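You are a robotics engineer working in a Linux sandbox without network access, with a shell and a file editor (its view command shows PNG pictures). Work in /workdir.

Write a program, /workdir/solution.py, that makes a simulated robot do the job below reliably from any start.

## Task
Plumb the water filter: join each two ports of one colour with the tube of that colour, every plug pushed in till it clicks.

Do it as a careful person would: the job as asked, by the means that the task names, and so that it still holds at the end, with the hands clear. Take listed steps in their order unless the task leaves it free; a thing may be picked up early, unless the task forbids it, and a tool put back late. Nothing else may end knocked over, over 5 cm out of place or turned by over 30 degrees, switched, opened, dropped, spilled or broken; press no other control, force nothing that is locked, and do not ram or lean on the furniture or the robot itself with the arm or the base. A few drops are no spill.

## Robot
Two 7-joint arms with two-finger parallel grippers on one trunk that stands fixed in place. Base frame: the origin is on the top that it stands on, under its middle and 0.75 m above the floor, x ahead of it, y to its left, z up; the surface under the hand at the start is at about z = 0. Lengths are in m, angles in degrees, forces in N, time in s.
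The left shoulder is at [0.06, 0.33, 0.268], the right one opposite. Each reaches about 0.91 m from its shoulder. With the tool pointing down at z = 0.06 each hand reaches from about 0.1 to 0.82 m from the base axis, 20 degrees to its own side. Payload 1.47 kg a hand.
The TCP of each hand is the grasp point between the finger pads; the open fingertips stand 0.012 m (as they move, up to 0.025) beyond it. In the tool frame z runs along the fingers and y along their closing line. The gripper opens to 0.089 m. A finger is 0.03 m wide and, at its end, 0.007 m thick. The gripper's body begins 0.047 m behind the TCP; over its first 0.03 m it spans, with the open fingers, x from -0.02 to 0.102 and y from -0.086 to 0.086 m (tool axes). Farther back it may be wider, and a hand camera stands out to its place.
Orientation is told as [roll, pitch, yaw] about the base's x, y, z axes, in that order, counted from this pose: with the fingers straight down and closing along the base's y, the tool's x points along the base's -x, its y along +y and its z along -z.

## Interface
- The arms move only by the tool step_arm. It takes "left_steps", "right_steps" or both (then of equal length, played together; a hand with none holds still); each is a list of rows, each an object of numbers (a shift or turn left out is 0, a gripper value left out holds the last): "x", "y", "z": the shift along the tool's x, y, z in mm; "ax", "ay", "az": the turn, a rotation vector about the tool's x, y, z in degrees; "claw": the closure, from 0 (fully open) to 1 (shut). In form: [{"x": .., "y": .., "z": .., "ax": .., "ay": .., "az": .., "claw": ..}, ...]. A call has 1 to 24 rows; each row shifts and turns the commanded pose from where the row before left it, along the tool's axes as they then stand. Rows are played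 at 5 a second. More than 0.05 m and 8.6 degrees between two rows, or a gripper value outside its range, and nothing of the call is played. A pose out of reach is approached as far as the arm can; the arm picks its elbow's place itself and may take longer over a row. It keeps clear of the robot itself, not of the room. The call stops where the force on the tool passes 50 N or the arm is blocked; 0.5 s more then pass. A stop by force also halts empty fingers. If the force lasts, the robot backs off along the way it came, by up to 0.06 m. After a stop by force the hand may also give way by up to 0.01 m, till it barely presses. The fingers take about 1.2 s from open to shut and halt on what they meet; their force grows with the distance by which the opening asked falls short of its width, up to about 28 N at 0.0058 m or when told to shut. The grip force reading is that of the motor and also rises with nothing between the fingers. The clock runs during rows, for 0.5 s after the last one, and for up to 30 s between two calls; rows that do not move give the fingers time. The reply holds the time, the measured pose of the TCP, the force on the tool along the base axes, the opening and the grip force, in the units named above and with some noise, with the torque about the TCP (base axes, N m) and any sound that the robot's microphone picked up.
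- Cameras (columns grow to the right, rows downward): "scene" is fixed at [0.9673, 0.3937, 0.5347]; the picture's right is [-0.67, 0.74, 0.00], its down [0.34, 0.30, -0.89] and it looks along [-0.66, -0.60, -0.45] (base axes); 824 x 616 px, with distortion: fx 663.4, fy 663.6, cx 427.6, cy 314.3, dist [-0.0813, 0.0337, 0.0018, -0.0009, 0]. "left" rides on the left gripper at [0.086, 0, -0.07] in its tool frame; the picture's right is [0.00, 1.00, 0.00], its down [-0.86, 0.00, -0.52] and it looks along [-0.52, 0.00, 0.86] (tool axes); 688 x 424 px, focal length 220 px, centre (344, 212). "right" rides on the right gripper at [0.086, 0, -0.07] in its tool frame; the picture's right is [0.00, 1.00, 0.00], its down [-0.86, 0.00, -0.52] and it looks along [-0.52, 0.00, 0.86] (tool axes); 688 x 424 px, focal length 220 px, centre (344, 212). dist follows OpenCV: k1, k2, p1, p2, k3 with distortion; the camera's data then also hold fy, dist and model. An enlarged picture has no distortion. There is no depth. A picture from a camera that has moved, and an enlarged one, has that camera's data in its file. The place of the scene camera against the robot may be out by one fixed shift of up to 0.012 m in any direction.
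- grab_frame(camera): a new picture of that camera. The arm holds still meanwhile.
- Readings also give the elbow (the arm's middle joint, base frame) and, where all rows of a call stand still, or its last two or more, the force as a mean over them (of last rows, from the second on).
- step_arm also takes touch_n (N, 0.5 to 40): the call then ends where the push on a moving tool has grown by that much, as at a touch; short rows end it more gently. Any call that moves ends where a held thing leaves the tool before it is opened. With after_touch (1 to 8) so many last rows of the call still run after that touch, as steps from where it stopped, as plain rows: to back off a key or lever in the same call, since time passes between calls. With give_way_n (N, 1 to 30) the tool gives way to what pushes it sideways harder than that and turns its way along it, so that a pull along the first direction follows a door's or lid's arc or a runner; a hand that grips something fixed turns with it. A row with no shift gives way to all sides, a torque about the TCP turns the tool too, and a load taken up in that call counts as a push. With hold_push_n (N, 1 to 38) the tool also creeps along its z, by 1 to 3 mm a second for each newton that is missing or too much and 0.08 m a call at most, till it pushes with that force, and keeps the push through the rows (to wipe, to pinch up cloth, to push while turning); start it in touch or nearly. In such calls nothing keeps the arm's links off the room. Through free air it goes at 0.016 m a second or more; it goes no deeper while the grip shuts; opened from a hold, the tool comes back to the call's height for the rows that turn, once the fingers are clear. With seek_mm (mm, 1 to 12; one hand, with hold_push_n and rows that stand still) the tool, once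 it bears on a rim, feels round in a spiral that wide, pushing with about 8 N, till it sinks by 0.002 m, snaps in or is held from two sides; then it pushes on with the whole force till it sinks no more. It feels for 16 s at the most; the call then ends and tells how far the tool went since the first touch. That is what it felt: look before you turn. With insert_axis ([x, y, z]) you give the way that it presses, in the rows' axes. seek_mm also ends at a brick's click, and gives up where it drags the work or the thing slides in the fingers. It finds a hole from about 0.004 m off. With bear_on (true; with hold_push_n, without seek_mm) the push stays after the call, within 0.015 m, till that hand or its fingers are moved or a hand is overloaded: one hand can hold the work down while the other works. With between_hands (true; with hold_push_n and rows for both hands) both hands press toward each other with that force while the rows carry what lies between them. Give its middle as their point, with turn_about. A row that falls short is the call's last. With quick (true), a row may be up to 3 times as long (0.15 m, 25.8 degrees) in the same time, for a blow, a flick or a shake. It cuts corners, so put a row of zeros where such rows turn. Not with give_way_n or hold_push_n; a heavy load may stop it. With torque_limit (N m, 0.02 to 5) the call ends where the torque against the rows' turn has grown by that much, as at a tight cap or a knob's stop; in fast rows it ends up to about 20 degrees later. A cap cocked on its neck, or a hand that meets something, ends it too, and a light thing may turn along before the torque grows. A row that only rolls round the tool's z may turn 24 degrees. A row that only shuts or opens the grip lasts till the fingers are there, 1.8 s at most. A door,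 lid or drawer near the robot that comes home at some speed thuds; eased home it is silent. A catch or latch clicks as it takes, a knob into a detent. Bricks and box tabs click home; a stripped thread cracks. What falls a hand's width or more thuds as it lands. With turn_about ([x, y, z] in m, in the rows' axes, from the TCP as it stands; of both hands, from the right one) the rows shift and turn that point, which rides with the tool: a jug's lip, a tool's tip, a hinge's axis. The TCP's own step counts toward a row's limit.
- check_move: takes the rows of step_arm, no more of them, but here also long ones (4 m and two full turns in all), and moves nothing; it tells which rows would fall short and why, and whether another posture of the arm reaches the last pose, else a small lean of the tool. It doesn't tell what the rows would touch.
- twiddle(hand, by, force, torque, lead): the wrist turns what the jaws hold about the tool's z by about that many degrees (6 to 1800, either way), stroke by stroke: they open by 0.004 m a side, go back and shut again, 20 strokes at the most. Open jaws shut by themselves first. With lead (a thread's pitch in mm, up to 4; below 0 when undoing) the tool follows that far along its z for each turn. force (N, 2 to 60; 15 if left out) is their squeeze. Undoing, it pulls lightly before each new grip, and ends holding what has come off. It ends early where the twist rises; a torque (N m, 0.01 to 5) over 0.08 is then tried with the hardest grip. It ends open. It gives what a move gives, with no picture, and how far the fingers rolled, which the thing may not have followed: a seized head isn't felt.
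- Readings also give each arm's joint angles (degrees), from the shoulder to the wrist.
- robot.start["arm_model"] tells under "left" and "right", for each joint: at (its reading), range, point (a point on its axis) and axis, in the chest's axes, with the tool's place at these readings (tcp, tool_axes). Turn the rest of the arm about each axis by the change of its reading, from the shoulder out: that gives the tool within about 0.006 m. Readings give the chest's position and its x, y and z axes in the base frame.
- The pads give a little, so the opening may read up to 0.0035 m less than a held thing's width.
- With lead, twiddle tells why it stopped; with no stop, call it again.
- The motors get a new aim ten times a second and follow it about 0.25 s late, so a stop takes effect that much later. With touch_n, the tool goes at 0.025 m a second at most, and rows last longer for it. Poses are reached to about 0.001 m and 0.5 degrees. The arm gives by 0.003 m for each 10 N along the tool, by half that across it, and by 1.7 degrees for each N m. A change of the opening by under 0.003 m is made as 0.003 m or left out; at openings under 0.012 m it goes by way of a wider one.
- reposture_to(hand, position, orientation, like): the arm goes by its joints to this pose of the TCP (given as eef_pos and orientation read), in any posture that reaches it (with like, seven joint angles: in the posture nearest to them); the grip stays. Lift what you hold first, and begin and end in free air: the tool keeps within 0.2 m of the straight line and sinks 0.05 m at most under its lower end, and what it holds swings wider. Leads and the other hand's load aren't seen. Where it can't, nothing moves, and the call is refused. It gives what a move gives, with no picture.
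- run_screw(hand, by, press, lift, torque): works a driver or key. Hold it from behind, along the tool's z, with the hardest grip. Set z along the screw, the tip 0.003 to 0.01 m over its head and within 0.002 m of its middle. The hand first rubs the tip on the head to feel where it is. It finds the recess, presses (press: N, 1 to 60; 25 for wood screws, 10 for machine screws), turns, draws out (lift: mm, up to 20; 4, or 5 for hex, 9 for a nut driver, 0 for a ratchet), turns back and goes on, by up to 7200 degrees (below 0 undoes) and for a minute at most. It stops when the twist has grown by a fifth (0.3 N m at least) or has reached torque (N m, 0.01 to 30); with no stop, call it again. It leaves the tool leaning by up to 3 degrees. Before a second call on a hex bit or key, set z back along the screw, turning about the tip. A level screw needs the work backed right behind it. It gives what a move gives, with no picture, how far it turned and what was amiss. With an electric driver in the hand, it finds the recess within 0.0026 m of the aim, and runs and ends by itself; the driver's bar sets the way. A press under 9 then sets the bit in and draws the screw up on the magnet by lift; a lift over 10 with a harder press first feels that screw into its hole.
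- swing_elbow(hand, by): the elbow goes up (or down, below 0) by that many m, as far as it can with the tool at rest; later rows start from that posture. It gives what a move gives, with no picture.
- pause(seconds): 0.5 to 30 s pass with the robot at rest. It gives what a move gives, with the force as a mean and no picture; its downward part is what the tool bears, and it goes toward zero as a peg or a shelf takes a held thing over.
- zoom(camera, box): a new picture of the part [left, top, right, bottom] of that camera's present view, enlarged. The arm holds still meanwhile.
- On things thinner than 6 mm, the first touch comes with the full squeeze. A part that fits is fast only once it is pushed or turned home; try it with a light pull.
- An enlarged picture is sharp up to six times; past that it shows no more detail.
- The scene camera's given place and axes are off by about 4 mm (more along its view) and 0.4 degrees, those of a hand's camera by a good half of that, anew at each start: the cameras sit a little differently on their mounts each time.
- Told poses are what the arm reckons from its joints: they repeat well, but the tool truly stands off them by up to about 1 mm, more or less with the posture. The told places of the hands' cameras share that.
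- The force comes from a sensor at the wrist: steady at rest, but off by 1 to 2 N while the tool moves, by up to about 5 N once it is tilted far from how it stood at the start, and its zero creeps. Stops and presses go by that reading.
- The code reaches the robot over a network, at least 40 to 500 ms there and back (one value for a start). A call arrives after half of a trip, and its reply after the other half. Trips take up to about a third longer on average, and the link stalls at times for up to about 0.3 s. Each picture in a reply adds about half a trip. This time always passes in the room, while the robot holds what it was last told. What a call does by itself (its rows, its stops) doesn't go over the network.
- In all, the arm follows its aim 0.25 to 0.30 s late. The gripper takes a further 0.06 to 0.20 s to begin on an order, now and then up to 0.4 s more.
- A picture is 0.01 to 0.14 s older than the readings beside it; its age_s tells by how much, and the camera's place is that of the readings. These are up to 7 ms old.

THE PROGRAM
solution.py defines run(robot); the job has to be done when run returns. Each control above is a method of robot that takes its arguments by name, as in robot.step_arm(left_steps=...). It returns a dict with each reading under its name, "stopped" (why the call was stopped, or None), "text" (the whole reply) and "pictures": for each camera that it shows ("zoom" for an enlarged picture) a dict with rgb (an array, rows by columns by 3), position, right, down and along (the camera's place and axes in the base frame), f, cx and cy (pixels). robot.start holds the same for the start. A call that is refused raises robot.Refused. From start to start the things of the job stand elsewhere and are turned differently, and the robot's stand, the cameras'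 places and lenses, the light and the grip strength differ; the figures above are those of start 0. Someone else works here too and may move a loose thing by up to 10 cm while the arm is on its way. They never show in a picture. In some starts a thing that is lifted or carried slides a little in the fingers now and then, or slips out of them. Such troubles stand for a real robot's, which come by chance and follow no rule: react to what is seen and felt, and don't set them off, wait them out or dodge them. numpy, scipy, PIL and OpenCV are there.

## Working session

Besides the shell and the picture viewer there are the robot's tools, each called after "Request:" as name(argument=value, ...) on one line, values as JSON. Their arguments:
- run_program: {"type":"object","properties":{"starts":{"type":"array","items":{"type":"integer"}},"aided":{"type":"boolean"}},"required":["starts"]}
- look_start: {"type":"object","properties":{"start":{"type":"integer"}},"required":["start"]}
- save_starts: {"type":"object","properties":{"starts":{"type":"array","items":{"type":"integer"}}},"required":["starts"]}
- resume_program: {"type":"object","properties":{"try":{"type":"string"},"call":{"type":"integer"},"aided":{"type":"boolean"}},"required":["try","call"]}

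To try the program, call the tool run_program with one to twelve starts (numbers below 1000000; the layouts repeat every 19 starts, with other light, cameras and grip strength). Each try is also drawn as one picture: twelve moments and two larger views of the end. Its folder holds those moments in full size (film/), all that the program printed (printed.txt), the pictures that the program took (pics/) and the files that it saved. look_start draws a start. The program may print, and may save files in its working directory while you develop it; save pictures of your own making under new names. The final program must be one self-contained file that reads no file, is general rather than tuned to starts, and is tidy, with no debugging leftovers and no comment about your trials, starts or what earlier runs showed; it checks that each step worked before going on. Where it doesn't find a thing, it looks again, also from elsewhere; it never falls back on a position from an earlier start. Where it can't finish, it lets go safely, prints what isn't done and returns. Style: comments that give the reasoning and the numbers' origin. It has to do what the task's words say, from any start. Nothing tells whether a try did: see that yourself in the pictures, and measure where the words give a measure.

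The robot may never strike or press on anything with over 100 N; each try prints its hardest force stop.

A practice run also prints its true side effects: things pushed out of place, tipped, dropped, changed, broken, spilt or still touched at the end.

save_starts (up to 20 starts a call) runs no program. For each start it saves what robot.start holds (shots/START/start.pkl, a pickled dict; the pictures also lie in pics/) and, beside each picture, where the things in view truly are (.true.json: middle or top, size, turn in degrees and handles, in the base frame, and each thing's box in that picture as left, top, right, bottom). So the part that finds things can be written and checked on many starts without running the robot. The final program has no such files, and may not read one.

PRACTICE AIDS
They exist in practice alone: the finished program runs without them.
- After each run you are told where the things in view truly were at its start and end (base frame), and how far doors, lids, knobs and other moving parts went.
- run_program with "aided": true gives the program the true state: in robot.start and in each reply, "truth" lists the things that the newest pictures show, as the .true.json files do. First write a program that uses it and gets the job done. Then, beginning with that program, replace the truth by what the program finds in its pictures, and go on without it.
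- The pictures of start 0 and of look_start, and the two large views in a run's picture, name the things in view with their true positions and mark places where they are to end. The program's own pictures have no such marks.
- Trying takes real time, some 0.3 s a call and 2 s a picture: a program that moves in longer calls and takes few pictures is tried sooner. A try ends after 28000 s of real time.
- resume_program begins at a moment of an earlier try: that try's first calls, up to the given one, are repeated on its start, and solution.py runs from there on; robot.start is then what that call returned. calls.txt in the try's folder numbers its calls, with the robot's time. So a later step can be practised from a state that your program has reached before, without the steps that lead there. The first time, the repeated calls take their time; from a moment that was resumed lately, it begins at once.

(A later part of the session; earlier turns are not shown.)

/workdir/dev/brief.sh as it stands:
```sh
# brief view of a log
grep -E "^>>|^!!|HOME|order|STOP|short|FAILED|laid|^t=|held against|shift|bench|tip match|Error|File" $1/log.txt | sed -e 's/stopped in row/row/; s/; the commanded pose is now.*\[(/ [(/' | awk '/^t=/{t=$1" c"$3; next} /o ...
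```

Request:
run_program(starts=[63,65,67,70,73,74,75,68,62,57,59,66])

```text
start 63: the program ran to its end; ended at 1386 s after 855 calls; force stops 0; side effects: none; picture: runs/022_start63/film.png
truly, at the start (base frame, m): green tube middle [0.463, -0.232, 0.004]; green plug middle [0.377, -0.3, 0.007], turned 113.0 degrees; green plug middle [0.354, -0.245, 0.007], turned 113.0 degrees; red tube middle [0.489, -0.083, 0.004]; red plug middle [0.394, -0.14, 0.007], turned 105.0 degrees; red plug middle [0.378, -0.083, 0.007], turned 105.0 degrees; orange tube middle [0.523, -0.001, 0.004]; orange plug middle [0.416, -0.025, 0.007], turned 87.0 degrees; orange plug middle [0.42, 0.035, 0.007], turned 87.0 degrees; blue tube middle [0.486, 0.132, 0.004]; blue plug middle [0.383, 0.093, 0.007], turned 95.0 degrees; blue plug middle [0.378, 0.153, 0.007], turned 95.0 degrees; yellow tube middle [0.464, 0.265, 0.004]; yellow plug middle [0.362, 0.239, 0.007], turned 89.0 degrees; yellow plug middle [0.358, 0.264, 0.007], turned 106.0 degrees; purple tube middle [0.511, 0.355, 0.007]
truly, at the end (base frame, m): green tube middle [0.366, 0.063, 0.034]; green plug middle [0.275, -0.05, 0.042], turned 90.0 degrees; green plug middle [0.282, 0.181, 0.042], turned 86.0 degrees; red tube middle [0.379, 0.151, 0.031]; red plug middle [0.279, 0.066, 0.042], turned 90.0 degrees; red plug middle [0.283, 0.239, 0.042], turned 87.0 degrees; orange tube middle [0.361, -0.111, 0.033]; orange plug middle [0.27, -0.224, 0.042], turned 90.0 degrees; orange plug middle [0.277, 0.007, 0.042], turned 86.0 degrees; blue tube middle [0.371, 0.237, 0.033]; blue plug middle [0.28, 0.124, 0.042], turned 91.0 degrees; blue plug middle [0.287, 0.355, 0.042], turned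 86.0 degrees; yellow tube middle [0.378, -0.14, 0.035]; yellow plug middle [0.272, -0.166, 0.042], turned 88.0 degrees; yellow plug middle [0.273, -0.108, 0.042], turned 88.0 degrees; purple tube middle [0.389, 0.352, 0.027]
!! the stem went in, but no click was heard
!! the stem went in, but no click was heard
!! the stem went in, but no click was heard
!! the stem went in, but no click was heard
t=1385 call 855 survey
joined 12 [0, 1, 2, 3, 4, 5, 6, 7, 8, 9, 10, 11] t 1385.2 elbows [-90, -109]

start 65: the program ran to its end; ended at 571 s after 300 calls; force stops 0; side effects: none; picture: runs/022_start65/film.png
truly, at the start (base frame, m): green tube middle [0.532, -0.287, 0.004]; green plug middle [0.427, -0.252, 0.007], turned 55.0 degrees; green plug middle [0.461, -0.202, 0.007], turned 55.0 degrees; red tube middle [0.588, -0.013, 0.004]; red plug middle [0.478, -0.034, 0.007], turned 85.0 degrees; red plug middle [0.485, 0.027, 0.007], turned 85.0 degrees; orange tube middle [0.492, 0.019, 0.013]; orange plug middle [0.391, -0.017, 0.007], turned 78.0 degrees; orange plug middle [0.404, 0.041, 0.007], turned 78.0 degrees; blue tube middle [0.505, 0.138, 0.007]; blue plug middle [0.404, 0.119, 0.009], turned -69.0 degrees; blue plug middle [0.403, 0.146, 0.009], turned -106.0 degrees; yellow tube middle [0.494, 0.247, 0.004]; yellow plug middle [0.395, 0.286, 0.007], turned 52.0 degrees; yellow plug middle [0.418, 0.325, 0.007], turned 59.0 degrees; purple tube middle [0.467, 0.399, 0.004]
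truly, at the end (base frame, m): green tube middle [0.532, -0.287, 0.004]; green plug middle [0.427, -0.252, 0.007], turned 55.0 degrees; green plug middle [0.461, -0.202, 0.007], turned 55.0 degrees; red tube middle [0.588, -0.013, 0.004]; red plug middle [0.478, -0.034, 0.007], turned 85.0 degrees; red plug middle [0.485, 0.027, 0.007], turned 85.0 degrees; orange tube middle [0.492, 0.019, 0.013]; orange plug middle [0.391, -0.017, 0.007], turned 78.0 degrees; orange plug middle [0.404, 0.041, 0.007], turned 78.0 degrees; blue tube middle [0.503, 0.125, 0.007]; blue plug middle [0.403, 0.102, 0.008], turned -66.0 degrees; blue plug middle [0.401, 0.127, 0.012], turned -103.0 degrees; yellow tube middle [0.491, -0.419, 0.004]; yellow plug middle [0.382, -0.443, 0.007], turned 87.0 degrees; yellow plug middle [0.391, -0.37, 0.007], turned 80.0 degrees; purple tube middle [0.429, 0.332, 0.029]
!! the stem went in, but no click was heard
!! the fingers do not hold what they should
!! the fingers do not hold what they should
!! the fingers do not hold what they should
!! the fingers do not hold what they should
!! the fingers do not hold what they should
!! the fingers do not hold what they should
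joined 2 [9, 11] t 570.9 elbows [-49, -48]

start 67: the program ran to its end; ended at 1336 s after 890 calls; force stops 2, the hardest at 50 N; side effects: none; picture: runs/022_start67/film.png
truly, at the start (base frame, m): green tube middle [0.446, -0.388, 0.004]; green plug middle [0.336, -0.397, 0.007], turned 79.0 degrees; green plug middle [0.347, -0.338, 0.007], turned 79.0 degrees; red tube middle [0.554, -0.252, 0.004]; red plug middle [0.445, -0.238, 0.007], turned 67.0 degrees; red plug middle [0.468, -0.183, 0.007], turned 67.0 degrees; orange tube middle [0.467, -0.111, 0.004]; orange plug middle [0.364, -0.149, 0.007], turned 95.0 degrees; orange plug middle [0.359, -0.089, 0.007], turned 95.0 degrees; blue tube middle [0.496, -0.006, 0.004]; blue plug middle [0.391, -0.037, 0.007], turned 89.0 degrees; blue plug middle [0.389, 0.027, 0.007], turned 89.0 degrees; yellow tube middle [0.428, -0.023, 0.01]; yellow plug middle [0.327, -0.01, 0.009], turned -85.0 degrees; yellow plug middle [0.333, 0.016, 0.008], turned -125.0 degrees; purple tube middle [0.529, 0.29, 0.004]
truly, at the end (base frame, m): green tube middle [0.376, -0.085, 0.033]; green plug middle [0.292, -0.203, 0.042], turned 94.0 degrees; green plug middle [0.283, 0.027, 0.042], turned 90.0 degrees; red tube middle [0.383, 0.004, 0.03]; red plug middle [0.288, -0.088, 0.042], turned 94.0 degrees; red plug middle [0.281, 0.085, 0.042], turned 91.0 degrees; orange tube middle [0.382, -0.258, 0.035]; orange plug middle [0.299, -0.377, 0.042], turned 95.0 degrees; orange plug middle [0.29, -0.147, 0.042], turned 90.0 degrees; blue tube middle [0.369, 0.088, 0.031]; blue plug middle [0.286, -0.029, 0.042], turned 94.0 degrees; blue plug middle [0.277, 0.201, 0.042], turned 90.0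 degrees; yellow tube middle [0.401, -0.288, 0.038]; yellow plug middle [0.294, -0.262, 0.042], turned -88.0 degrees; yellow plug middle [0.296, -0.32, 0.042], turned -88.0 degrees; purple tube middle [0.379, 0.205, 0.025]
!! the stem went in, but no click was heard
!! the fingers do not hold what they should
!! the stem went in, but no click was heard
!! the stem went in, but no click was heard
!! stopped in row 3 (right hand): the force on the tool passed its limit at 50 N (the read
!! the stem went in, but no click was heard
t=1335 call 890 survey
joined 12 [0, 1, 2, 3, 4, 5, 6, 7, 8, 9, 10, 11] t 1335.1 elbows [-102, -89]

start 70: the program ran to its end; ended at 1604 s after 884 calls; force stops 0; side effects: none; picture: runs/022_start70/film.png
truly, at the start (base frame, m): green tube middle [0.48, -0.246, 0.004]; green plug middle [0.378, -0.287, 0.007], turned 96.0 degrees; green plug middle [0.371, -0.228, 0.007], turned 96.0 degrees; red tube middle [0.488, -0.064, 0.004]; red plug middle [0.386, -0.106, 0.007], turned 96.0 degrees; red plug middle [0.379, -0.046, 0.007], turned 97.0 degrees; orange tube middle [0.501, 0.103, 0.007]; orange plug middle [0.437, 0.016, 0.007], turned 127.0 degrees; orange plug middle [0.404, 0.054, 0.007], turned 132.0 degrees; blue tube middle [0.494, 0.131, 0.005]; blue plug middle [0.388, 0.142, 0.007], turned 69.0 degrees; blue plug middle [0.397, 0.178, 0.007], turned 79.0 degrees; yellow tube middle [0.475, 0.322, 0.004]; yellow plug middle [0.374, 0.28, 0.007], turned 96.0 degrees; yellow plug middle [0.367, 0.34, 0.007], turned 97.0 degrees; purple tube middle [0.443, 0.424, 0.004]
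truly, at the end (base frame, m): green tube middle [0.364, 0.036, 0.034]; green plug middle [0.275, -0.079, 0.042], turned 92.0 degrees; green plug middle [0.277, 0.152, 0.042], turned 88.0 degrees; red tube middle [0.374, 0.124, 0.03]; red plug middle [0.276, 0.037, 0.042], turned 91.0 degrees; red plug middle [0.277, 0.21, 0.042], turned 88.0 degrees; orange tube middle [0.362, -0.137, 0.034]; orange plug middle [0.276, -0.022, 0.042], turned -92.0 degrees; orange plug middle [0.275, -0.253, 0.042], turned -88.0 degrees; blue tube middle [0.364, 0.209, 0.031]; blue plug middle [0.276, 0.095, 0.042], turned 92.0 degrees; blue plug middle [0.278, 0.326, 0.042], turned 87.0 degrees; yellow tube middle [0.38, -0.167, 0.034]; yellow plug middle [0.275, -0.195, 0.042], turned 90.0 degrees; yellow plug middle [0.275, -0.137, 0.042], turned 90.0 degrees; purple tube middle [0.38, 0.326, 0.025]
!! the stem went in, but no click was heard
!! the stem went in, but no click was heard
!! the stem went in, but no click was heard
!! the stem went in, but no click was heard
t=1603 call 884 survey
joined 12 [0, 1, 2, 3, 4, 5, 6, 7, 8, 9, 10, 11] t 1603.0 elbows [-82, -96]

start 73: the program ran to its end; ended at 1581 s after 889 calls; force stops 0; side effects: none; picture: runs/022_start73/film.png
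truly, at the start (base frame, m): green tube middle [0.512, -0.237, 0.006]; green plug middle [0.414, -0.284, 0.007], turned 99.0 degrees; green plug middle [0.402, -0.23, 0.007], turned 101.0 degrees; red tube middle [0.573, -0.203, 0.005]; red plug middle [0.47, -0.165, 0.007], turned 54.0 degrees; red plug middle [0.506, -0.113, 0.007], turned 52.0 degrees; orange tube middle [0.512, -0.005, 0.006]; orange plug middle [0.423, -0.064, 0.007], turned 108.0 degrees; orange plug middle [0.406, -0.026, 0.007], turned 116.0 degrees; blue tube middle [0.55, 0.022, 0.005]; blue plug middle [0.442, 0.049, 0.007], turned 60.0 degrees; blue plug middle [0.476, 0.104, 0.007], turned 59.0 degrees; yellow tube middle [0.504, 0.269, 0.004]; yellow plug middle [0.403, 0.22, 0.007], turned 102.0 degrees; yellow plug middle [0.399, 0.278, 0.007], turned 104.0 degrees; purple tube middle [0.594, 0.335, 0.006]
truly, at the end (base frame, m): green tube middle [0.396, 0.074, 0.031]; green plug middle [0.322, -0.049, 0.042], turned 99.0 degrees; green plug middle [0.295, 0.18, 0.042], turned 95.0 degrees; red tube middle [0.395, 0.163, 0.031]; red plug middle [0.309, 0.066, 0.042], turned 99.0 degrees; red plug middle [0.288, 0.238, 0.042], turned 96.0 degrees; orange tube middle [0.415, -0.096, 0.028]; orange plug middle [0.343, -0.222, 0.042], turned 99.0 degrees; orange plug middle [0.315, 0.007, 0.042], turned 94.0 degrees; blue tube middle [0.375, 0.248, 0.034]; blue plug middle [0.302, 0.124, 0.042], turned 99.0 degrees; blue plug middle [0.274, 0.353, 0.042], turned 95.0 degrees; yellow tube middle [0.437, -0.124, 0.03]; yellow plug middle [0.336, -0.165, 0.042], turned 97.0 degrees; yellow plug middle [0.329, -0.108, 0.042], turned 97.0 degrees; purple tube middle [0.376, 0.364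, 0.033]
!! stopped in row 6 (right hand): the held thing left the tool; the commanded pose is now 
!! the stem went in, but no click was heard
!! the stem went in, but no click was heard
!! the stem went in, but no click was heard
!! the stem went in, but no click was heard
t=1580 call 889 survey
joined 12 [0, 1, 2, 3, 4, 5, 6, 7, 8, 9, 10, 11] t 1579.9 elbows [-119, -11]

start 74: the program ran to its end; ended at 1286 s after 800 calls; force stops 0; side effects: none; picture: runs/022_start74/film.png
truly, at the start (base frame, m): green tube middle [0.572, -0.33, 0.004]; green plug middle [0.462, -0.316, 0.007], turned 67.0 degrees; green plug middle [0.486, -0.261, 0.007], turned 67.0 degrees; red tube middle [0.512, -0.149, 0.004]; red plug middle [0.409, -0.189, 0.007], turned 96.0 degrees; red plug middle [0.403, -0.129, 0.007], turned 96.0 degrees; orange tube middle [0.486, -0.002, 0.004]; orange plug middle [0.407, -0.078, 0.007], turned 119.0 degrees; orange plug middle [0.385, -0.035, 0.007], turned 125.0 degrees; blue tube middle [0.509, 0.09, 0.005]; blue plug middle [0.417, 0.14, 0.008], turned -102.0 degrees; blue plug middle [0.403, 0.114, 0.008], turned -117.0 degrees; yellow tube middle [0.5, 0.207, 0.004]; yellow plug middle [0.404, 0.155, 0.007], turned 103.0 degrees; yellow plug middle [0.39, 0.212, 0.007], turned 103.0 degrees; purple tube middle [0.518, 0.388, 0.004]
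truly, at the end (base frame, m): green tube middle [0.391, 0.031, 0.034]; green plug middle [0.297, -0.081, 0.042], turned 89.0 degrees; green plug middle [0.308, 0.15, 0.042], turned 85.0 degrees; red tube middle [0.404, 0.118, 0.03]; red plug middle [0.303, 0.035, 0.042], turned 88.0 degrees; red plug middle [0.311, 0.208, 0.042], turned 86.0 degrees; orange tube middle [0.381, -0.143, 0.033]; orange plug middle [0.289, -0.254, 0.042], turned 90.0 degrees; orange plug middle [0.3, -0.024, 0.042], turned 85.0 degrees; blue tube middle [0.398, 0.204, 0.033]; blue plug middle [0.317, 0.324, 0.042], turned -95.0 degrees; blue plug middle [0.305, 0.093, 0.042], turned -91.0 degrees; yellow tube middle [0.398, -0.172, 0.035]; yellow plug middle [0.291, -0.197, 0.042], turned 87.0 degrees; yellow plug middle [0.294, -0.139, 0.042], turned 87.0 degrees; purple tube middle [0.419, 0.319, 0.027]
!! the stem went in, but no click was heard
!! the stem went in, but no click was heard
!! the stem went in, but no click was heard
!! the stem went in, but no click was heard
t=1285 call 800 survey
joined 12 [0, 1, 2, 3, 4, 5, 6, 7, 8, 9, 10, 11] t 1284.9 elbows [-59, -88]

start 75: the program ran to its end; ended at 1489 s after 902 calls; force stops 1, the hardest at 50 N; side effects: none; picture: runs/022_start75/film.png
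truly, at the start (base frame, m): green tube middle [0.56, -0.256, 0.004]; green plug middle [0.462, -0.308, 0.007], turned 102.0 degrees; green plug middle [0.45, -0.249, 0.007], turned 102.0 degrees; red tube middle [0.479, -0.129, 0.004]; red plug middle [0.394, -0.199, 0.007], turned 114.0 degrees; red plug middle [0.37, -0.145, 0.007], turned 114.0 degrees; orange tube middle [0.503, -0.061, 0.014]; orange plug middle [0.404, -0.072, 0.01], turned -69.0 degrees; orange plug middle [0.4, -0.048, 0.008], turned -112.0 degrees; blue tube middle [0.44, -0.012, 0.008]; blue plug middle [0.345, 0.045, 0.007], turned 42.0 degrees; blue plug middle [0.396, 0.092, 0.007], turned 39.0 degrees; yellow tube middle [0.503, 0.193, 0.004]; yellow plug middle [0.402, 0.148, 0.007], turned 98.0 degrees; yellow plug middle [0.394, 0.208, 0.007], turned 98.0 degrees; purple tube middle [0.478, 0.41, 0.004]
truly, at the end (base frame, m): green tube middle [0.376, -0.026, 0.034]; green plug middle [0.293, -0.145, 0.042], turned 95.0 degrees; green plug middle [0.282, 0.086, 0.042], turned 90.0 degrees; red tube middle [0.381, 0.063, 0.031]; red plug middle [0.288, -0.029, 0.042], turned 94.0 degrees; red plug middle [0.279, 0.144, 0.042], turned 91.0 degrees; orange tube middle [0.383, -0.199, 0.034]; orange plug middle [0.29, -0.088, 0.042], turned -89.0 degrees; orange plug middle [0.302, -0.319, 0.042], turned -85.0 degrees; blue tube middle [0.367, 0.148, 0.032]; blue plug middle [0.285, 0.029, 0.042], turned 95.0 degrees; blue plug middle [0.274, 0.259, 0.042], turned 90.0 degrees; yellow tube middle [0.403, -0.226, 0.037]; yellow plug middle [0.299, -0.261, 0.042], turned 93.0 degrees; yellow plug middle [0.296, -0.203, 0.042], turned 93.0 degrees; purple tube middle [0.376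, 0.264, 0.025]
!! the stem went in, but no click was heard
!! stopped in row 2 (left hand): the force on the tool passed its limit at 50 N (the readi
!! stopped in row 6 (left hand): the held thing left the tool; the commanded pose is now t
!! the stem went in, but no click was heard
!! the stem went in, but no click was heard
!! the stem went in, but no click was heard
t=1488 call 902 survey
joined 12 [0, 1, 2, 3, 4, 5, 6, 7, 8, 9, 10, 11] t 1488.1 elbows [-95, -67]

start 68: the program ran to its end; ended at 1653 s after 867 calls; force stops 1, the hardest at 50 N; side effects: none; picture: runs/022_start68/film.png
truly, at the start (base frame, m): green tube middle [0.606, -0.344, 0.005]; green plug middle [0.505, -0.397, 0.007], turned 101.0 degrees; green plug middle [0.497, -0.314, 0.007], turned 92.0 degrees; red tube middle [0.552, -0.27, 0.007]; red plug middle [0.45, -0.238, 0.007], turned 54.0 degrees; red plug middle [0.476, -0.186, 0.007], turned 57.0 degrees; orange tube middle [0.566, -0.113, 0.004]; orange plug middle [0.456, -0.117, 0.007], turned 76.0 degrees; orange plug middle [0.47, -0.059, 0.007], turned 76.0 degrees; blue tube middle [0.481, -0.007, 0.004]; blue plug middle [0.371, -0.019, 0.007], turned 80.0 degrees; blue plug middle [0.381, 0.04, 0.007], turned 80.0 degrees; yellow tube middle [0.555, 0.118, 0.004]; yellow plug middle [0.452, 0.081, 0.007], turned 94.0 degrees; yellow plug middle [0.447, 0.141, 0.007], turned 94.0 degrees; purple tube middle [0.535, 0.259, 0.004]
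truly, at the end (base frame, m): green tube middle [0.402, -0.109, 0.03]; green plug middle [0.307, -0.218, 0.042], turned 89.0 degrees; green plug middle [0.322, 0.012, 0.042], turned 84.0 degrees; red tube middle [0.417, -0.023, 0.029]; red plug middle [0.314, -0.102, 0.042], turned 88.0 degrees; red plug middle [0.326, 0.07, 0.042], turned 85.0 degrees; orange tube middle [0.389, -0.282, 0.027]; orange plug middle [0.295, -0.391, 0.042], turned 89.0 degrees; orange plug middle [0.311, -0.161, 0.042], turned 84.0 degrees; blue tube middle [0.413, 0.065, 0.034]; blue plug middle [0.318, -0.044, 0.042], turned 88.0 degrees; blue plug middle [0.333, 0.186, 0.042], turned 84.0 degrees; yellow tube middle [0.406, -0.311, 0.032]; yellow plug middle [0.299, -0.334, 0.042], turned 86.0 degrees; yellow plug middle [0.303, -0.276, 0.042], turned 86.0 degrees; purple tube middle [0.436, 0.178, 0.033]
!! the stem went in, but no click was heard
!! the stem went in, but no click was heard
!! the stem went in, but no click was heard
!! stopped in row 2 (right hand): the force on the tool passed its limit at 50 N (the read
!! the stem went in, but no click was heard
t=1652 call 867 survey
joined 12 [0, 1, 2, 3, 4, 5, 6, 7, 8, 9, 10, 11] t 1651.5 elbows [-22, -78]

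start 62: the program ran to its end; ended at 1346 s after 796 calls; force stops 2, the hardest at 50 N; side effects: none; picture: runs/022_start62/film.png
truly, at the start (base frame, m): green tube middle [0.482, -0.238, 0.004]; green plug middle [0.371, -0.238, 0.007], turned 74.0 degrees; green plug middle [0.387, -0.18, 0.007], turned 74.0 degrees; red tube middle [0.474, -0.081, 0.004]; red plug middle [0.372, -0.122, 0.007], turned 96.0 degrees; red plug middle [0.366, -0.062, 0.007], turned 96.0 degrees; orange tube middle [0.516, 0.049, 0.004]; orange plug middle [0.419, -0.001, 0.007], turned 102.0 degrees; orange plug middle [0.406, 0.058, 0.007], turned 102.0 degrees; blue tube middle [0.475, 0.17, 0.004]; blue plug middle [0.367, 0.15, 0.007], turned 85.0 degrees; blue plug middle [0.372, 0.21, 0.007], turned 85.0 degrees; yellow tube middle [0.501, 0.285, 0.004]; yellow plug middle [0.399, 0.245, 0.007], turned 96.0 degrees; yellow plug middle [0.393, 0.305, 0.007], turned 96.0 degrees; purple tube middle [0.53, 0.455, 0.004]
truly, at the end (base frame, m): green tube middle [0.402, -0.078, 0.016]; green plug middle [0.287, -0.094, 0.042], turned 85.0 degrees; green plug middle [0.32, 0.003, 0.007], turned 62.0 degrees; red tube middle [0.397, 0.106, 0.033]; red plug middle [0.294, 0.023, 0.042], turned 89.0 degrees; red plug middle [0.303, 0.196, 0.042], turned 85.0 degrees; orange tube middle [0.43, -0.53, 0.004]; orange plug middle [0.324, -0.494, 0.007], turned 87.0 degrees; blue tube middle [0.39, 0.191, 0.033]; blue plug middle [0.296, 0.081, 0.042], turned 89.0 degrees; blue plug middle [0.309, 0.311, 0.042], turned 84.0 degrees; yellow tube middle [0.44, -0.417, 0.004]; yellow plug middle [0.329, -0.434, 0.007], turned 84.0 degrees; yellow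 plug middle [0.343, -0.363, 0.007], turned 76.0 degrees; purple tube middle [0.412, 0.306, 0.026]; purple plug middle [0.307, 0.254, 0.042], turned 88.0 degrees
!! the stem went in, but no click was heard
!! stopped in row 3 (left hand): the force on the tool passed its limit at 50 N (the readi
!! the stem went in, but no click was heard
!! the stem went in, but no click was heard
!! stopped in row 3 (left hand): the force on the tool passed its limit at 50 N (the readi
!! a finger came down on something
   shift [ 38.9 -38.9] cost 0.0
joined 7 [3, 5, 6, 8, 9, 10, 11] t 1345.7 elbows [-66, -105]

start 57: the program ran to its end; ended at 1542 s after 831 calls; force stops 1, the hardest at 50 N; side effects: none; picture: runs/022_start57/film.png
truly, at the start (base frame, m): green tube middle [0.634, -0.364, 0.003]; green plug middle [0.533, -0.409, 0.007], turned 99.0 degrees; green plug middle [0.524, -0.35, 0.007], turned 99.0 degrees; red tube middle [0.48, -0.38, 0.01]; red plug middle [0.383, -0.431, 0.007], turned 102.0 degrees; red plug middle [0.371, -0.372, 0.007], turned 102.0 degrees; orange tube middle [0.577, -0.219, 0.005]; orange plug middle [0.466, -0.215, 0.007], turned -75.0 degrees; orange plug middle [0.485, -0.284, 0.007], turned -71.0 degrees; blue tube middle [0.522, -0.081, 0.004]; blue plug middle [0.412, -0.067, 0.007], turned 66.0 degrees; blue plug middle [0.436, -0.011, 0.007], turned 67.0 degrees; yellow tube middle [0.579, 0.036, 0.004]; yellow plug middle [0.474, 0.014, 0.008], turned -63.0 degrees; yellow plug middle [0.488, -0.02, 0.009], turned -74.0 degrees; purple tube middle [0.5, 0.149, 0.004]
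truly, at the end (base frame, m): green tube middle [0.406, -0.208, 0.035]; green plug middle [0.324, -0.327, 0.042], turned 95.0 degrees; green plug middle [0.312, -0.097, 0.042], turned 91.0 degrees; red tube middle [0.412, -0.12, 0.031]; red plug middle [0.318, -0.212, 0.042], turned 94.0 degrees; red plug middle [0.309, -0.039, 0.042], turned 91.0 degrees; orange tube middle [0.414, -0.381, 0.036]; orange plug middle [0.321, -0.271, 0.042], turned -89.0 degrees; orange plug middle [0.332, -0.501, 0.042], turned -85.0 degrees; blue tube middle [0.397, -0.035, 0.033]; blue plug middle [0.315, -0.154, 0.042], turned 95.0 degrees; blue plug middle [0.303, 0.077, 0.042], turned 90.0 degrees; yellow tube middle [0.433, -0.409, 0.04]; yellow plug middle [0.326, -0.386, 0.042], turned -87.0 degrees; yellow plug middle [0.329, -0.444, 0.042], turned -88.0 degrees; purple tube middle [0.406, 0.082, 0.025]
!! the stem went in, but no click was heard
!! the stem went in, but no click was heard
!! the stem went in, but no click was heard
!! stopped in row 3 (right hand): the force on the tool passed its limit at 50 N (the read
!! the stem went in, but no click was heard
!! stopped in row 5 (left hand): the arm was blocked (forearm on something outside); the c
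t=1541 call 831 survey
joined 12 [0, 1, 2, 3, 4, 5, 6, 7, 8, 9, 10, 11] t 1540.8 elbows [-88, -62]

start 59: the program ran to its end; ended at 1407 s after 867 calls; force stops 0; side effects: none; picture: runs/022_start59/film.png
truly, at the start (base frame, m): green tube middle [0.586, -0.145, 0.004]; green plug middle [0.475, -0.154, 0.007], turned 79.0 degrees; green plug middle [0.489, -0.091, 0.007], turned 77.0 degrees; red tube middle [0.474, -0.078, 0.005]; red plug middle [0.371, -0.095, 0.007], turned 91.0 degrees; red plug middle [0.37, -0.035, 0.007], turned 91.0 degrees; orange tube middle [0.53, 0.119, 0.004]; orange plug middle [0.422, 0.103, 0.007], turned 83.0 degrees; orange plug middle [0.429, 0.163, 0.007], turned 83.0 degrees; blue tube middle [0.465, 0.156, 0.006]; blue plug middle [0.357, 0.124, 0.007], turned 86.0 degrees; blue plug middle [0.362, 0.17, 0.007], turned 90.0 degrees; yellow tube middle [0.468, 0.239, 0.004]; yellow plug middle [0.36, 0.222, 0.007], turned 83.0 degrees; yellow plug middle [0.367, 0.282, 0.007], turned 83.0 degrees; purple tube middle [0.54, 0.33, 0.004]
truly, at the end (base frame, m): green tube middle [0.399, 0.057, 0.033]; green plug middle [0.318, -0.062, 0.042], turned 95.0 degrees; green plug middle [0.306, 0.168, 0.042], turned 90.0 degrees; red tube middle [0.404, 0.138, 0.03]; red plug middle [0.312, 0.053, 0.042], turned 95.0 degrees; red plug middle [0.303, 0.226, 0.042], turned 92.0 degrees; orange tube middle [0.407, -0.116, 0.032]; orange plug middle [0.327, -0.236, 0.042], turned 96.0 degrees; orange plug middle [0.315, -0.006, 0.042], turned 91.0 degrees; blue tube middle [0.389, 0.237, 0.032]; blue plug middle [0.309, 0.111, 0.042], turned 95.0 degrees; blue plug middle [0.297, 0.342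, 0.042], turned 90.0 degrees; yellow tube middle [0.427, -0.143, 0.034]; yellow plug middle [0.323, -0.179, 0.042], turned 92.0 degrees; yellow plug middle [0.32, -0.121, 0.042], turned 93.0 degrees; purple tube middle [0.398, 0.346, 0.023]
!! the stem went in, but no click was heard
!! the stem went in, but no click was heard
!! the stem went in, but no click was heard
!! the stem went in, but no click was heard
t=1406 call 867 survey
joined 12 [0, 1, 2, 3, 4, 5, 6, 7, 8, 9, 10, 11] t 1406.2 elbows [-88, -48]

start 66: the program ran to its end; ended at 1231 s after 805 calls; force stops 1, the hardest at 50 N; side effects: none; picture: runs/022_start66/film.png
truly, at the start (base frame, m): green tube middle [0.559, -0.425, 0.004]; green plug middle [0.45, -0.436, 0.007], turned 80.0 degrees; green plug middle [0.46, -0.377, 0.007], turned 80.0 degrees; red tube middle [0.5, -0.292, 0.004]; red plug middle [0.4, -0.338, 0.007], turned 99.0 degrees; red plug middle [0.391, -0.279, 0.007], turned 99.0 degrees; orange tube middle [0.502, -0.193, 0.004]; orange plug middle [0.393, -0.207, 0.007], turned 81.0 degrees; orange plug middle [0.402, -0.148, 0.007], turned 81.0 degrees; blue tube middle [0.516, -0.062, 0.004]; blue plug middle [0.413, -0.102, 0.007], turned 96.0 degrees; blue plug middle [0.407, -0.043, 0.007], turned 96.0 degrees; yellow tube middle [0.544, 0.037, 0.004]; yellow plug middle [0.436, 0.019, 0.007], turned 83.0 degrees; yellow plug middle [0.443, 0.079, 0.007], turned 83.0 degrees; purple tube middle [0.511, 0.194, 0.004]
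truly, at the end (base frame, m): green tube middle [0.388, -0.11, 0.033]; green plug middle [0.294, -0.22, 0.042], turned 89.0 degrees; green plug middle [0.306, 0.01, 0.042], turned 85.0 degrees; red tube middle [0.402, -0.022, 0.03]; red plug middle [0.3, -0.104, 0.042], turned 88.0 degrees; red plug middle [0.309, 0.068, 0.042], turned 85.0 degrees; orange tube middle [0.378, -0.283, 0.032]; orange plug middle [0.284, -0.394, 0.042], turned 89.0 degrees; orange plug middle [0.297, -0.163, 0.042], turned 85.0 degrees; blue tube middle [0.396, 0.064, 0.032]; blue plug middle [0.303, -0.046, 0.042], turned 89.0 degrees; blue plug middle [0.315, 0.184, 0.042], turned 85.0 degrees; yellow tube middle [0.394, -0.312, 0.035]; yellow plug middle [0.287, -0.336, 0.042], turned 87.0 degrees; yellow plug middle [0.29, -0.278, 0.042], turned 87.0 degrees; purple tube middle [0.417, 0.179, 0.025]
!! the stem went in, but no click was heard
!! stopped in row 2 (left hand): the force on the tool passed its limit at 50 N (the readi
!! the stem went in, but no click was heard
!! the stem went in, but no click was heard
!! the stem went in, but no click was heard
t=1230 call 805 survey
joined 12 [0, 1, 2, 3, 4, 5, 6, 7, 8, 9, 10, 11] t 1230.5 elbows [-47, -108]
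```

```bash
cd /workdir && for s in 57 62 66 67 68 75; do echo "== $s"; grep -n -B6 -A3 "STOP.*50 N\|STOP.*blocked" runs/022_start$s/log.txt | cut -c1-420; done
```

```text
== 57
218->> recheck 5 right
219-   filter [ 312.8 -181.6   41.6] 3.1 [9] rms um 205 
220-   down False [-0.5  0.2 -1.9] z 58.1 [0.  0.5 0.1]
221-   gap 14.1 held [-4.7 -0.2 17.1] [ 0.2 -0.4  0.1]
222-   push 12.9:2 12.9:6 13.6:10 14.0:13 14.3:15 14.5:19 15.2:22 19.2:15* side [15.2  1.1 -0.2]  
223-   offset [-19.2  -0.4   0.3]
224:   STOP stopped in row 3 (right hand): the force on the tool passed its limit at 50 N (the readings are from after the stop); the commanded pose is now the measured one [('right', array([ 330.3, -209.3,   80.2]), array([ 0.9,  0.5, -0.3]))]
225-!! stopped in row 3 (right hand): the force on the tool passed its limit at 50 N (the readings are from after the stop); the commanded pose is now the measured one
226-   filter [ 311.7 -181.6   41.5] 3.2 [8, 8] rms um 374 
227-   posture left [ 17.9  -1.2  21.9 110.2  -7.3  63.8  45.7] [ 95.1 298.1 562. ]
--
289-   offset [-8.3  0.   0.3]
290-!! the stem went in, but no click was heard
291-   filter [ 311.7 -181.9   41.4] 3.2 [7, 7] rms um 280 
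292-   posture left [ 11.6 -16.6  26.8 124.1   1.   63.1  40.6] [ 17.1 315.  562. ]
293-   upright left [ 56.8 -15.2 -13.7 124.  -11.8  64.   51. ] [ 55.  360.1 563.9] None
294-   posture right [ 15.4 -31.2 -25.  135.4 -12.1  63.8  -6. ] [ -40.9 -380.9  543. ]
295:   STOP stopped in row 5 (left hand): the arm was blocked (forearm on something outside); the commanded pose is now the measured one [('left', array([391.7, 200.4, 290.6]), array([ 0.9, -0.5,  1.1])), ('right', array([ 433.1, -558.9,  289.8]), array([-0.2,  0.5,  0.2]))]
296-!! stopped in row 5 (left hand): the arm was blocked (forearm on something outside); the commanded pose is now the measured one
297-   filter [ 311.9 -181.9   41.8] 3.2 [10, 10] rms um 499 
298-   posture left [ 56.5  -0.9  -9.6 109.6  -8.4  65.1  53.4] [ 93.  294.9 561.9]
299-   posture right [ 18.1 -28.3 -15.6 135.   -8.3  62.6   3.2] [ -24.8 -373.1  550.2]
300:   STOP stopped in row 8 (left hand): the arm was blocked (forearm on something outside); the commanded pose is now the measured one [('left', array([409.5, 225.8, 288.2]), array([ 1. , -0.4,  0.7])), ('right', array([ 455.2, -577. ,  291.1]), array([-0.1,  0.7, -0.1]))]
301-!! stopped in row 8 (left hand): the arm was blocked (forearm on something outside); the commanded pose is now the measured one
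302-   filter [ 311.8 -182.1   41.7] 3.2 [8, 8] rms um 372 
303-   posture left [ 50.7  -1.2 -10.6 110.   -7.8  64.1  46.2] [ 95.9 300.9 562. ]
== 62
60-   filter [296.   48.9  41.4] -4.7 [7] rms um 56 
61-   steady z 91.7 force 20.2 elbow [  88.  -285.9  561. ]
62-   down False [-0.6 -0.2 -1.6] z 58.2 [ 0.  -0.2 -0.6]
63-   gap 14.8 held [-4.7  0.1 17.5] [ 0.2  0.8 -0.6]
64-   push 13.0:4 13.0:7 13.5:10 13.9:13 14.7:16 18.0:14* side [13.4 -3.2 -0.8]  
65-   offset [-18.    0.1  -0.3]
66:   STOP stopped in row 3 (left hand): the force on the tool passed its limit at 50 N (the readings are from after the stop); the commanded pose is now the measured one [('left', array([330.3, 250.4,  71.7]), array([ 0.2, -0.3, -0.8]))]
67-!! stopped in row 3 (left hand): the force on the tool passed its limit at 50 N (the readings are from after the stop); the commanded pose is now the measured one
68-   filter [296.5  50.1  41.8] -4.4 [7, 8] rms um 333 
69-   posture left [ 34.4 -34.1 -21.  137.9 -14.8  65.2  16.3] [-31.  415.  538.2]
--
216->> recheck 5 left
217-   filter [287.8  52.1  41.3] -3.3 [9] rms um 49 
218-   down False [-0.4 -0.3 -1.8] z 57.9 [ 1.7 -0.6 -0.8]
219-   gap 14.0 held [-5.   0.1 17.2] [ 1.9  0.2 -0.6]
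220-   push 13.0:4 13.1:7 13.5:10 14.2:12 14.7:16 14.9:18 18.2:17* side [16.8 -1.5 -0.2]  
221-   offset [-18.2  -0.2   1.1]
222:   STOP stopped in row 3 (left hand): the force on the tool passed its limit at 50 N (the readings are from after the stop); the commanded pose is now the measured one [('left', array([303.7,  21.4,  78.9]), array([ 2. , -0.6, -0.6]))]
223-!! stopped in row 3 (left hand): the force on the tool passed its limit at 50 N (the readings are from after the stop); the commanded pose is now the measured one
224-   filter [288.4  52.8  41.9] -3.2 [7, 8] rms um 341 
225-   posture left [  6.6 -34.8   1.3 140.5  -0.1  64.5   4.4] [-63.  343.  538.8]
== 66
42-   filter [299.  -75.5  41.6] -3.8 [6] rms um 36 
43-   steady z 92.0 force 19.7 elbow [ -60.9 -269.2  532.9]
44-   down False [ 0.3 -0.1 -1.9] z 58.1 [-0.4 -0.1  0. ]
45-   gap 14.8 held [-5.4 -0.9 17.6] [-0.4 -2.3 -0.1]
46-   push 13.0:3 13.1:8 13.4:10 14.1:13 18.3:11* side [11.4 -0.2 -0.4]  
47-   offset [-18.3  -0.8  -0.1]
48:   STOP stopped in row 2 (left hand): the force on the tool passed its limit at 50 N (the readings are from after the stop); the commanded pose is now the measured one [('left', array([331.1, 125.6,  67.7]), array([ 0.1, -0.1, -0.4]))]
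49-!! stopped in row 2 (left hand): the force on the tool passed its limit at 50 N (the readings are from after the stop); the commanded pose is now the measured one
50-   filter [299.6 -76.1  40.6] -3.5 [7, 7] rms um 498 
51-   posture left [ 13.7 -24.1  12.2 132.2   1.6  62.2  20.8] [-13.9 336.1 556.1]
== 67
234->> recheck 5 right
235-   filter [280.4 -57.9  42.9] 2.0 [9] rms um 215 
236-   down False [-0.3 -0.1 -1.4] z 59.9 [ 0.1 -0.1  0.1]
237-   gap 14.0 held [-4.7 -0.6 17.5] [ 0.4 -1.1  0.1]
238-   push 12.9:3 12.9:6 13.0:11 13.7:14 17.4:11* side [10.6  0.5 -0.2]  
239-   offset [-17.4  -0.8   0.2]
240:   STOP stopped in row 3 (right hand): the force on the tool passed its limit at 50 N (the readings are from after the stop); the commanded pose is now the measured one [('right', array([299.6, -87.6,  88.6]), array([ 0.2, -0.2, -0.1]))]
241-!! stopped in row 3 (right hand): the force on the tool passed its limit at 50 N (the readings are from after the stop); the commanded pose is now the measured one
242-   filter [281.3 -57.5  43.4] 2.0 [7, 7] rms um 462 
243-   posture left [ 15.6 -34.6   9.9 139.9   1.5  65.3  25.8] [-62.1 354.9 538.9]
--
310-   steady z 92.4 force 19.1 elbow [128.1 218.9 534.9]
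311-   off [array([-1. , -0.2,  0.3])]
312-   down False [ 0.1  0.2 -2.3] z 59.3 [ 0.1 -0.2  0.1]
313-   gap 14.7 held [-5.4 -0.3 16.9] [ 0.2 -2.   0. ]
314-   push 13.0:4 13.0:6 13.2:10 14.2:13 14.6:15 18.5:10* side [10.2  1.5  0.4]  
315-   offset [-18.5  -0.5   0.1]
316:   STOP stopped in row 3 (right hand): the force on the tool passed its limit at 50 N (the readings are from after the stop); the commanded pose is now the measured one [('right', array([ 310.9, -376.5,   76.7]), array([ 0. , -0.2,  0.4]))]
317-!! stopped in row 3 (right hand): the force on the tool passed its limit at 50 N (the readings are from after the stop); the commanded pose is now the measured one
318-   filter [280.7 -57.5  42.9] 2.0 [7, 8] rms um 646 
319-   posture left [ 31.6 -18.8  -2.9 128.2  -6.8  62.2  33.5] [ 23.1 355.9 561.9]
== 68
247-   filter [310.1 -74.7  41.1] -3.7 [8] rms um 56 
248-   steady z 91.5 force 18.4 elbow [107.1 255.9 553.1]
249-   down False [ 0.1  0.1 -2.1] z 57.4 [ 0.6 -0.6  0. ]
250-   gap 13.9 held [-5.8  0.7 17.2] [1.2 0.8 0.1]
251-   push 13.0:3 13.2:7 13.8:10 14.1:13 14.7:15 15.0:18 15.1:23 15.6:26 20.1:19* side [19.1 -0.7 -0.2]  
252-   offset [-20.1   0.9   0.8]
253:   STOP stopped in row 2 (right hand): the force on the tool passed its limit at 50 N (the readings are from after the stop); the commanded pose is now the measured one [('right', array([ 317.5, -219.3,   72.6]), array([ 0. , -1. , -0.1]))]
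254-!! stopped in row 2 (right hand): the force on the tool passed its limit at 50 N (the readings are from after the stop); the commanded pose is now the measured one
255-   filter [309.2 -72.9  39.5] -3.8 [8, 8] rms um 765 
256-   posture left [ 39.4  -8.1 -10.  118.1  -6.5  60.7  28.3] [ 74.  331.2 564.9]
== 75
63-   filter [287.9  -1.7  41.1] 1.4 [7] rms um 74 
64-   steady z 92.0 force 19.0 elbow [  51. -314.  565.]
65-   down False [-0.2 -0.3 -1. ] z 58.4 [-0.1 -0.4  0.1]
66-   gap 14.7 held [-4.9 -0.3 18.1] [ 0.  -0.3  0.2]
67-   push 13.0:4 13.0:8 13.4:11 14.3:14 18.2:10* side [ 9.9 -1.2  0. ]  
68-   offset [-18.2  -0.5   0.1]
69:   STOP stopped in row 2 (left hand): the force on the tool passed its limit at 50 N (the readings are from after the stop); the commanded pose is now the measured one [('left', array([299.8, 202.1,  70.8]), array([-0.2, -0.4,  0.3]))]
70-!! stopped in row 2 (left hand): the force on the tool passed its limit at 50 N (the readings are from after the stop); the commanded pose is now the measured one
71-   filter [287.8  -2.5  39.9] 1.6 [6, 7] rms um 526 
72-   posture left [ 17.6 -36.3   0.1 141.4  -3.6  65.7  20.1] [-64.9 370.  535.2]
```

```bash
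cd /workdir && sh dev/brief.sh runs/022_start65; sh dev/brief.sh runs/022_start62
```

```text
 bench [ 730. -475.] next table z 25.4;
t=69 c37 [ p9 b6 r8 g3 o0 y2 ] >> y d82 s210 a-34 q0.98 right cost 0.09 to [  85.  -516.1]; z 26.4;
t=141 c64 [ p9 b6 r8 g3 o0 y2 ] >> p d46 s296 a1 q0.99 left cost -0.36 to 9; push -0.9:-0 0.9:-0 1.7:2 1.8:6 4.2:4 5.2:6 8.2:4 8.9:7 9.5:9 side [ 9.  -0.  -1.2] FAILED part; !! the stem went in, but no click was heard; >> recheck 9 left;
t=303 c152 [ p11 b6 r8 g3 o0 y2 ] >> p d52 s312 a-30 q0.98 left cost -0.36 to 11; HOME 11;
t=389 c203 [ b6 r8 g3 o0 y2 ] >> stem b d91 s71 a-15 q0.94 left to 85.0 33.1; !! the fingers do not hold what they should;
t=428 c224 [ b6 r8 g3 o0 y2 ] >> stem b d91 s67 a-15 q0.94 left to 85.0 32.9; !! the fingers do not hold what they should;
t=466 c244 [ b6 r8 g3 o0 y2 ] >> stem b d91 s39 a25 q0.94 left to 85.0 103.1; !! the fingers do not hold what they should;
t=506 c266 [ b6 r8 g3 o0 y2 ] >> stem b d87 s59 a-15 q0.92 left to 85.0 32.9; !! the fingers do not hold what they should;
t=542 c286 [ b6 r8 g3 o0 y2 ] >> stem b d91 s37 a30 q0.93 left to 85.0 102.9; !! the fingers do not hold what they should;
 bench [ 760. -450.] next table z 25.1;
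t=63 c38 [ p9 b6 r8 g3 o0 y1 ] >> y d93 s204 a10 q0.99 right cost 0.08 to [  85.  -479.5]; z 26.1;
t=130 c65 [ p9 b6 r8 g3 o0 y2 ] >> p d128 s347 a30 q0.96 left cost -0.35 to 9; push -1.1:-0 1.2:0 1.1:4 0.9:8 4.3:5 4.7:5 8.1:5 8.6:7 9.0:9 side [ 9.4  0.4 -1. ] FAILED part; !! the stem went in, but no click was heard; >> recheck 9 left; STOP row 3 (left hand): the force on the tool passed its limit at 50 N (the readings are from after the stop) ; !! row 3 (left hand): the force on the tool passed its limit at 50 N (the readings are from after the stop); t;
t=276 c152 [ p11 b6 r8 g3 o0 y2 ] >> p d52 s305 a-31 q0.97 left cost -0.36 to 11; HOME 11;
t=353 c203 [ b6 r8 g3 o0 y2 ] >> o d117 s19 a19 q0.98 right cost 0.07 to [  85.  -540.4]; z 26.6;
t=420 c230 [ b6 r8 g3 o0 y2 ] >> b d69 s105 a-1 q0.99 left cost -0.36 to 6; HOME 6;
t=502 c277 [ b10 r8 g3 o0 y2 ] >> b d51 s134 a-31 q0.97 left cost -0.36 to 10; push -1.5:0 0.8:-0 2.1:2 3.0:3 3.8:5 7.3:4 7.6:5 8.1:8 8.5:10 9.2:13 9.3:15 9.6:18 10.0:21 14.3:17* 14.4:20 14; !! the stem went in, but no click was heard; >> recheck 10 left; push 13.0:4 13.0:8 12.9:12 12.9:16 12.9:18 12.9:22 14.3:23 14.4:24 17.2:24 18.6:24 19.7:25 21.5:25 22.8:27 sid;
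t=656 c379 [ r8 g3 o0 y2 ] >> r d92 s-108 a8 q0.97 right cost -0.35 to 8; HOME 8;
t=739 c426 [ r5 g3 o0 y2 ] >> r d83 s8 a48 q0.96 left cost -0.09 to 5; push -1.1:0 0.5:1 1.2:4 1.4:7 4.5:5 5.0:6 8.2:5 8.6:7 9.4:10 side [ 9.8  0.4 -0.5] FAILED part; !! the stem went in, but no click was heard; >> recheck 5 left; STOP row 3 (left hand): the force on the tool passed its limit at 50 N (the readings are from after the stop) ; !! row 3 (left hand): the force on the tool passed its limit at 50 N (the readings are from after the stop); t;
t=839 c491 [ g3 o0 y2 ] >> g d106 s-285 a-12 q0.97 right cost -0.36 to 3; HOME 3;
t=932 c544 [ g7 o0 y2 ] >> g d41 s-45 a-27 q0.98 left cost 0.11 to 7; !! a finger came down on something;
t=959 c561 [ g7 o0 y2 ] >> tug g d70 s-58 a-27 q0.94 right; shift [ 38.9 -38.9] cost 0.0;
t=998 c585 [ g7 o0 y2 ] >> tug g d84 s-69 a-27 q0.91 right; shift [ 37.5 -65. ] cost 0.0;
t=1038 c608 [ g7 o4 y2 ] >> tug g d101 s-67 a-27 q0.86 right; shift [ 38.9 -38.9] cost 10.0;
t=1080 c633 [ g7 o0 y2 ] >> g d53 s-39 a-32 q0.98 left cost 0.56 to 7; !! a finger came down on something;
t=1109 c652 [ g7 o0 y2 ] >> tug g d122 s-80 a-34 q0.83 right; shift [ 27.5 -47.6] cost 0.0;
t=1148 c675 [ g7 o0 y2 ] >> tug g d68 s-55 a-27 q0.79 right; shift [ 37.5 -65. ] cost 0.0;
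t=1190 c699 [ g7 o0 y2 ] >> g d31 s-54 a-17 q0.98 right cost 0.05 to 7; !! a finger came down on something;
t=1215 c716 [ g7 o0 y2 ] >> g d31 s-54 a-17 q0.98 right cost 0.62 to 7; !! a finger came down on something;
t=1243 c735 [ g7 o0 y2 ] >> tug g d32 s-144 a-4 q0.77 right; !! the fingers do not hold what they should;
t=1277 c756 [ g7 o0 y2 ] >> tug g d55 s-62 a-19 q0.86 right; shift [ 47.6 -27.5] cost 10.0;
t=1317 c779 [ g7 o0 y2 ] >> tug g d92 s-151 a-12 q0.76 right; shift [ 38.9 -38.9] cost 0.0;
```

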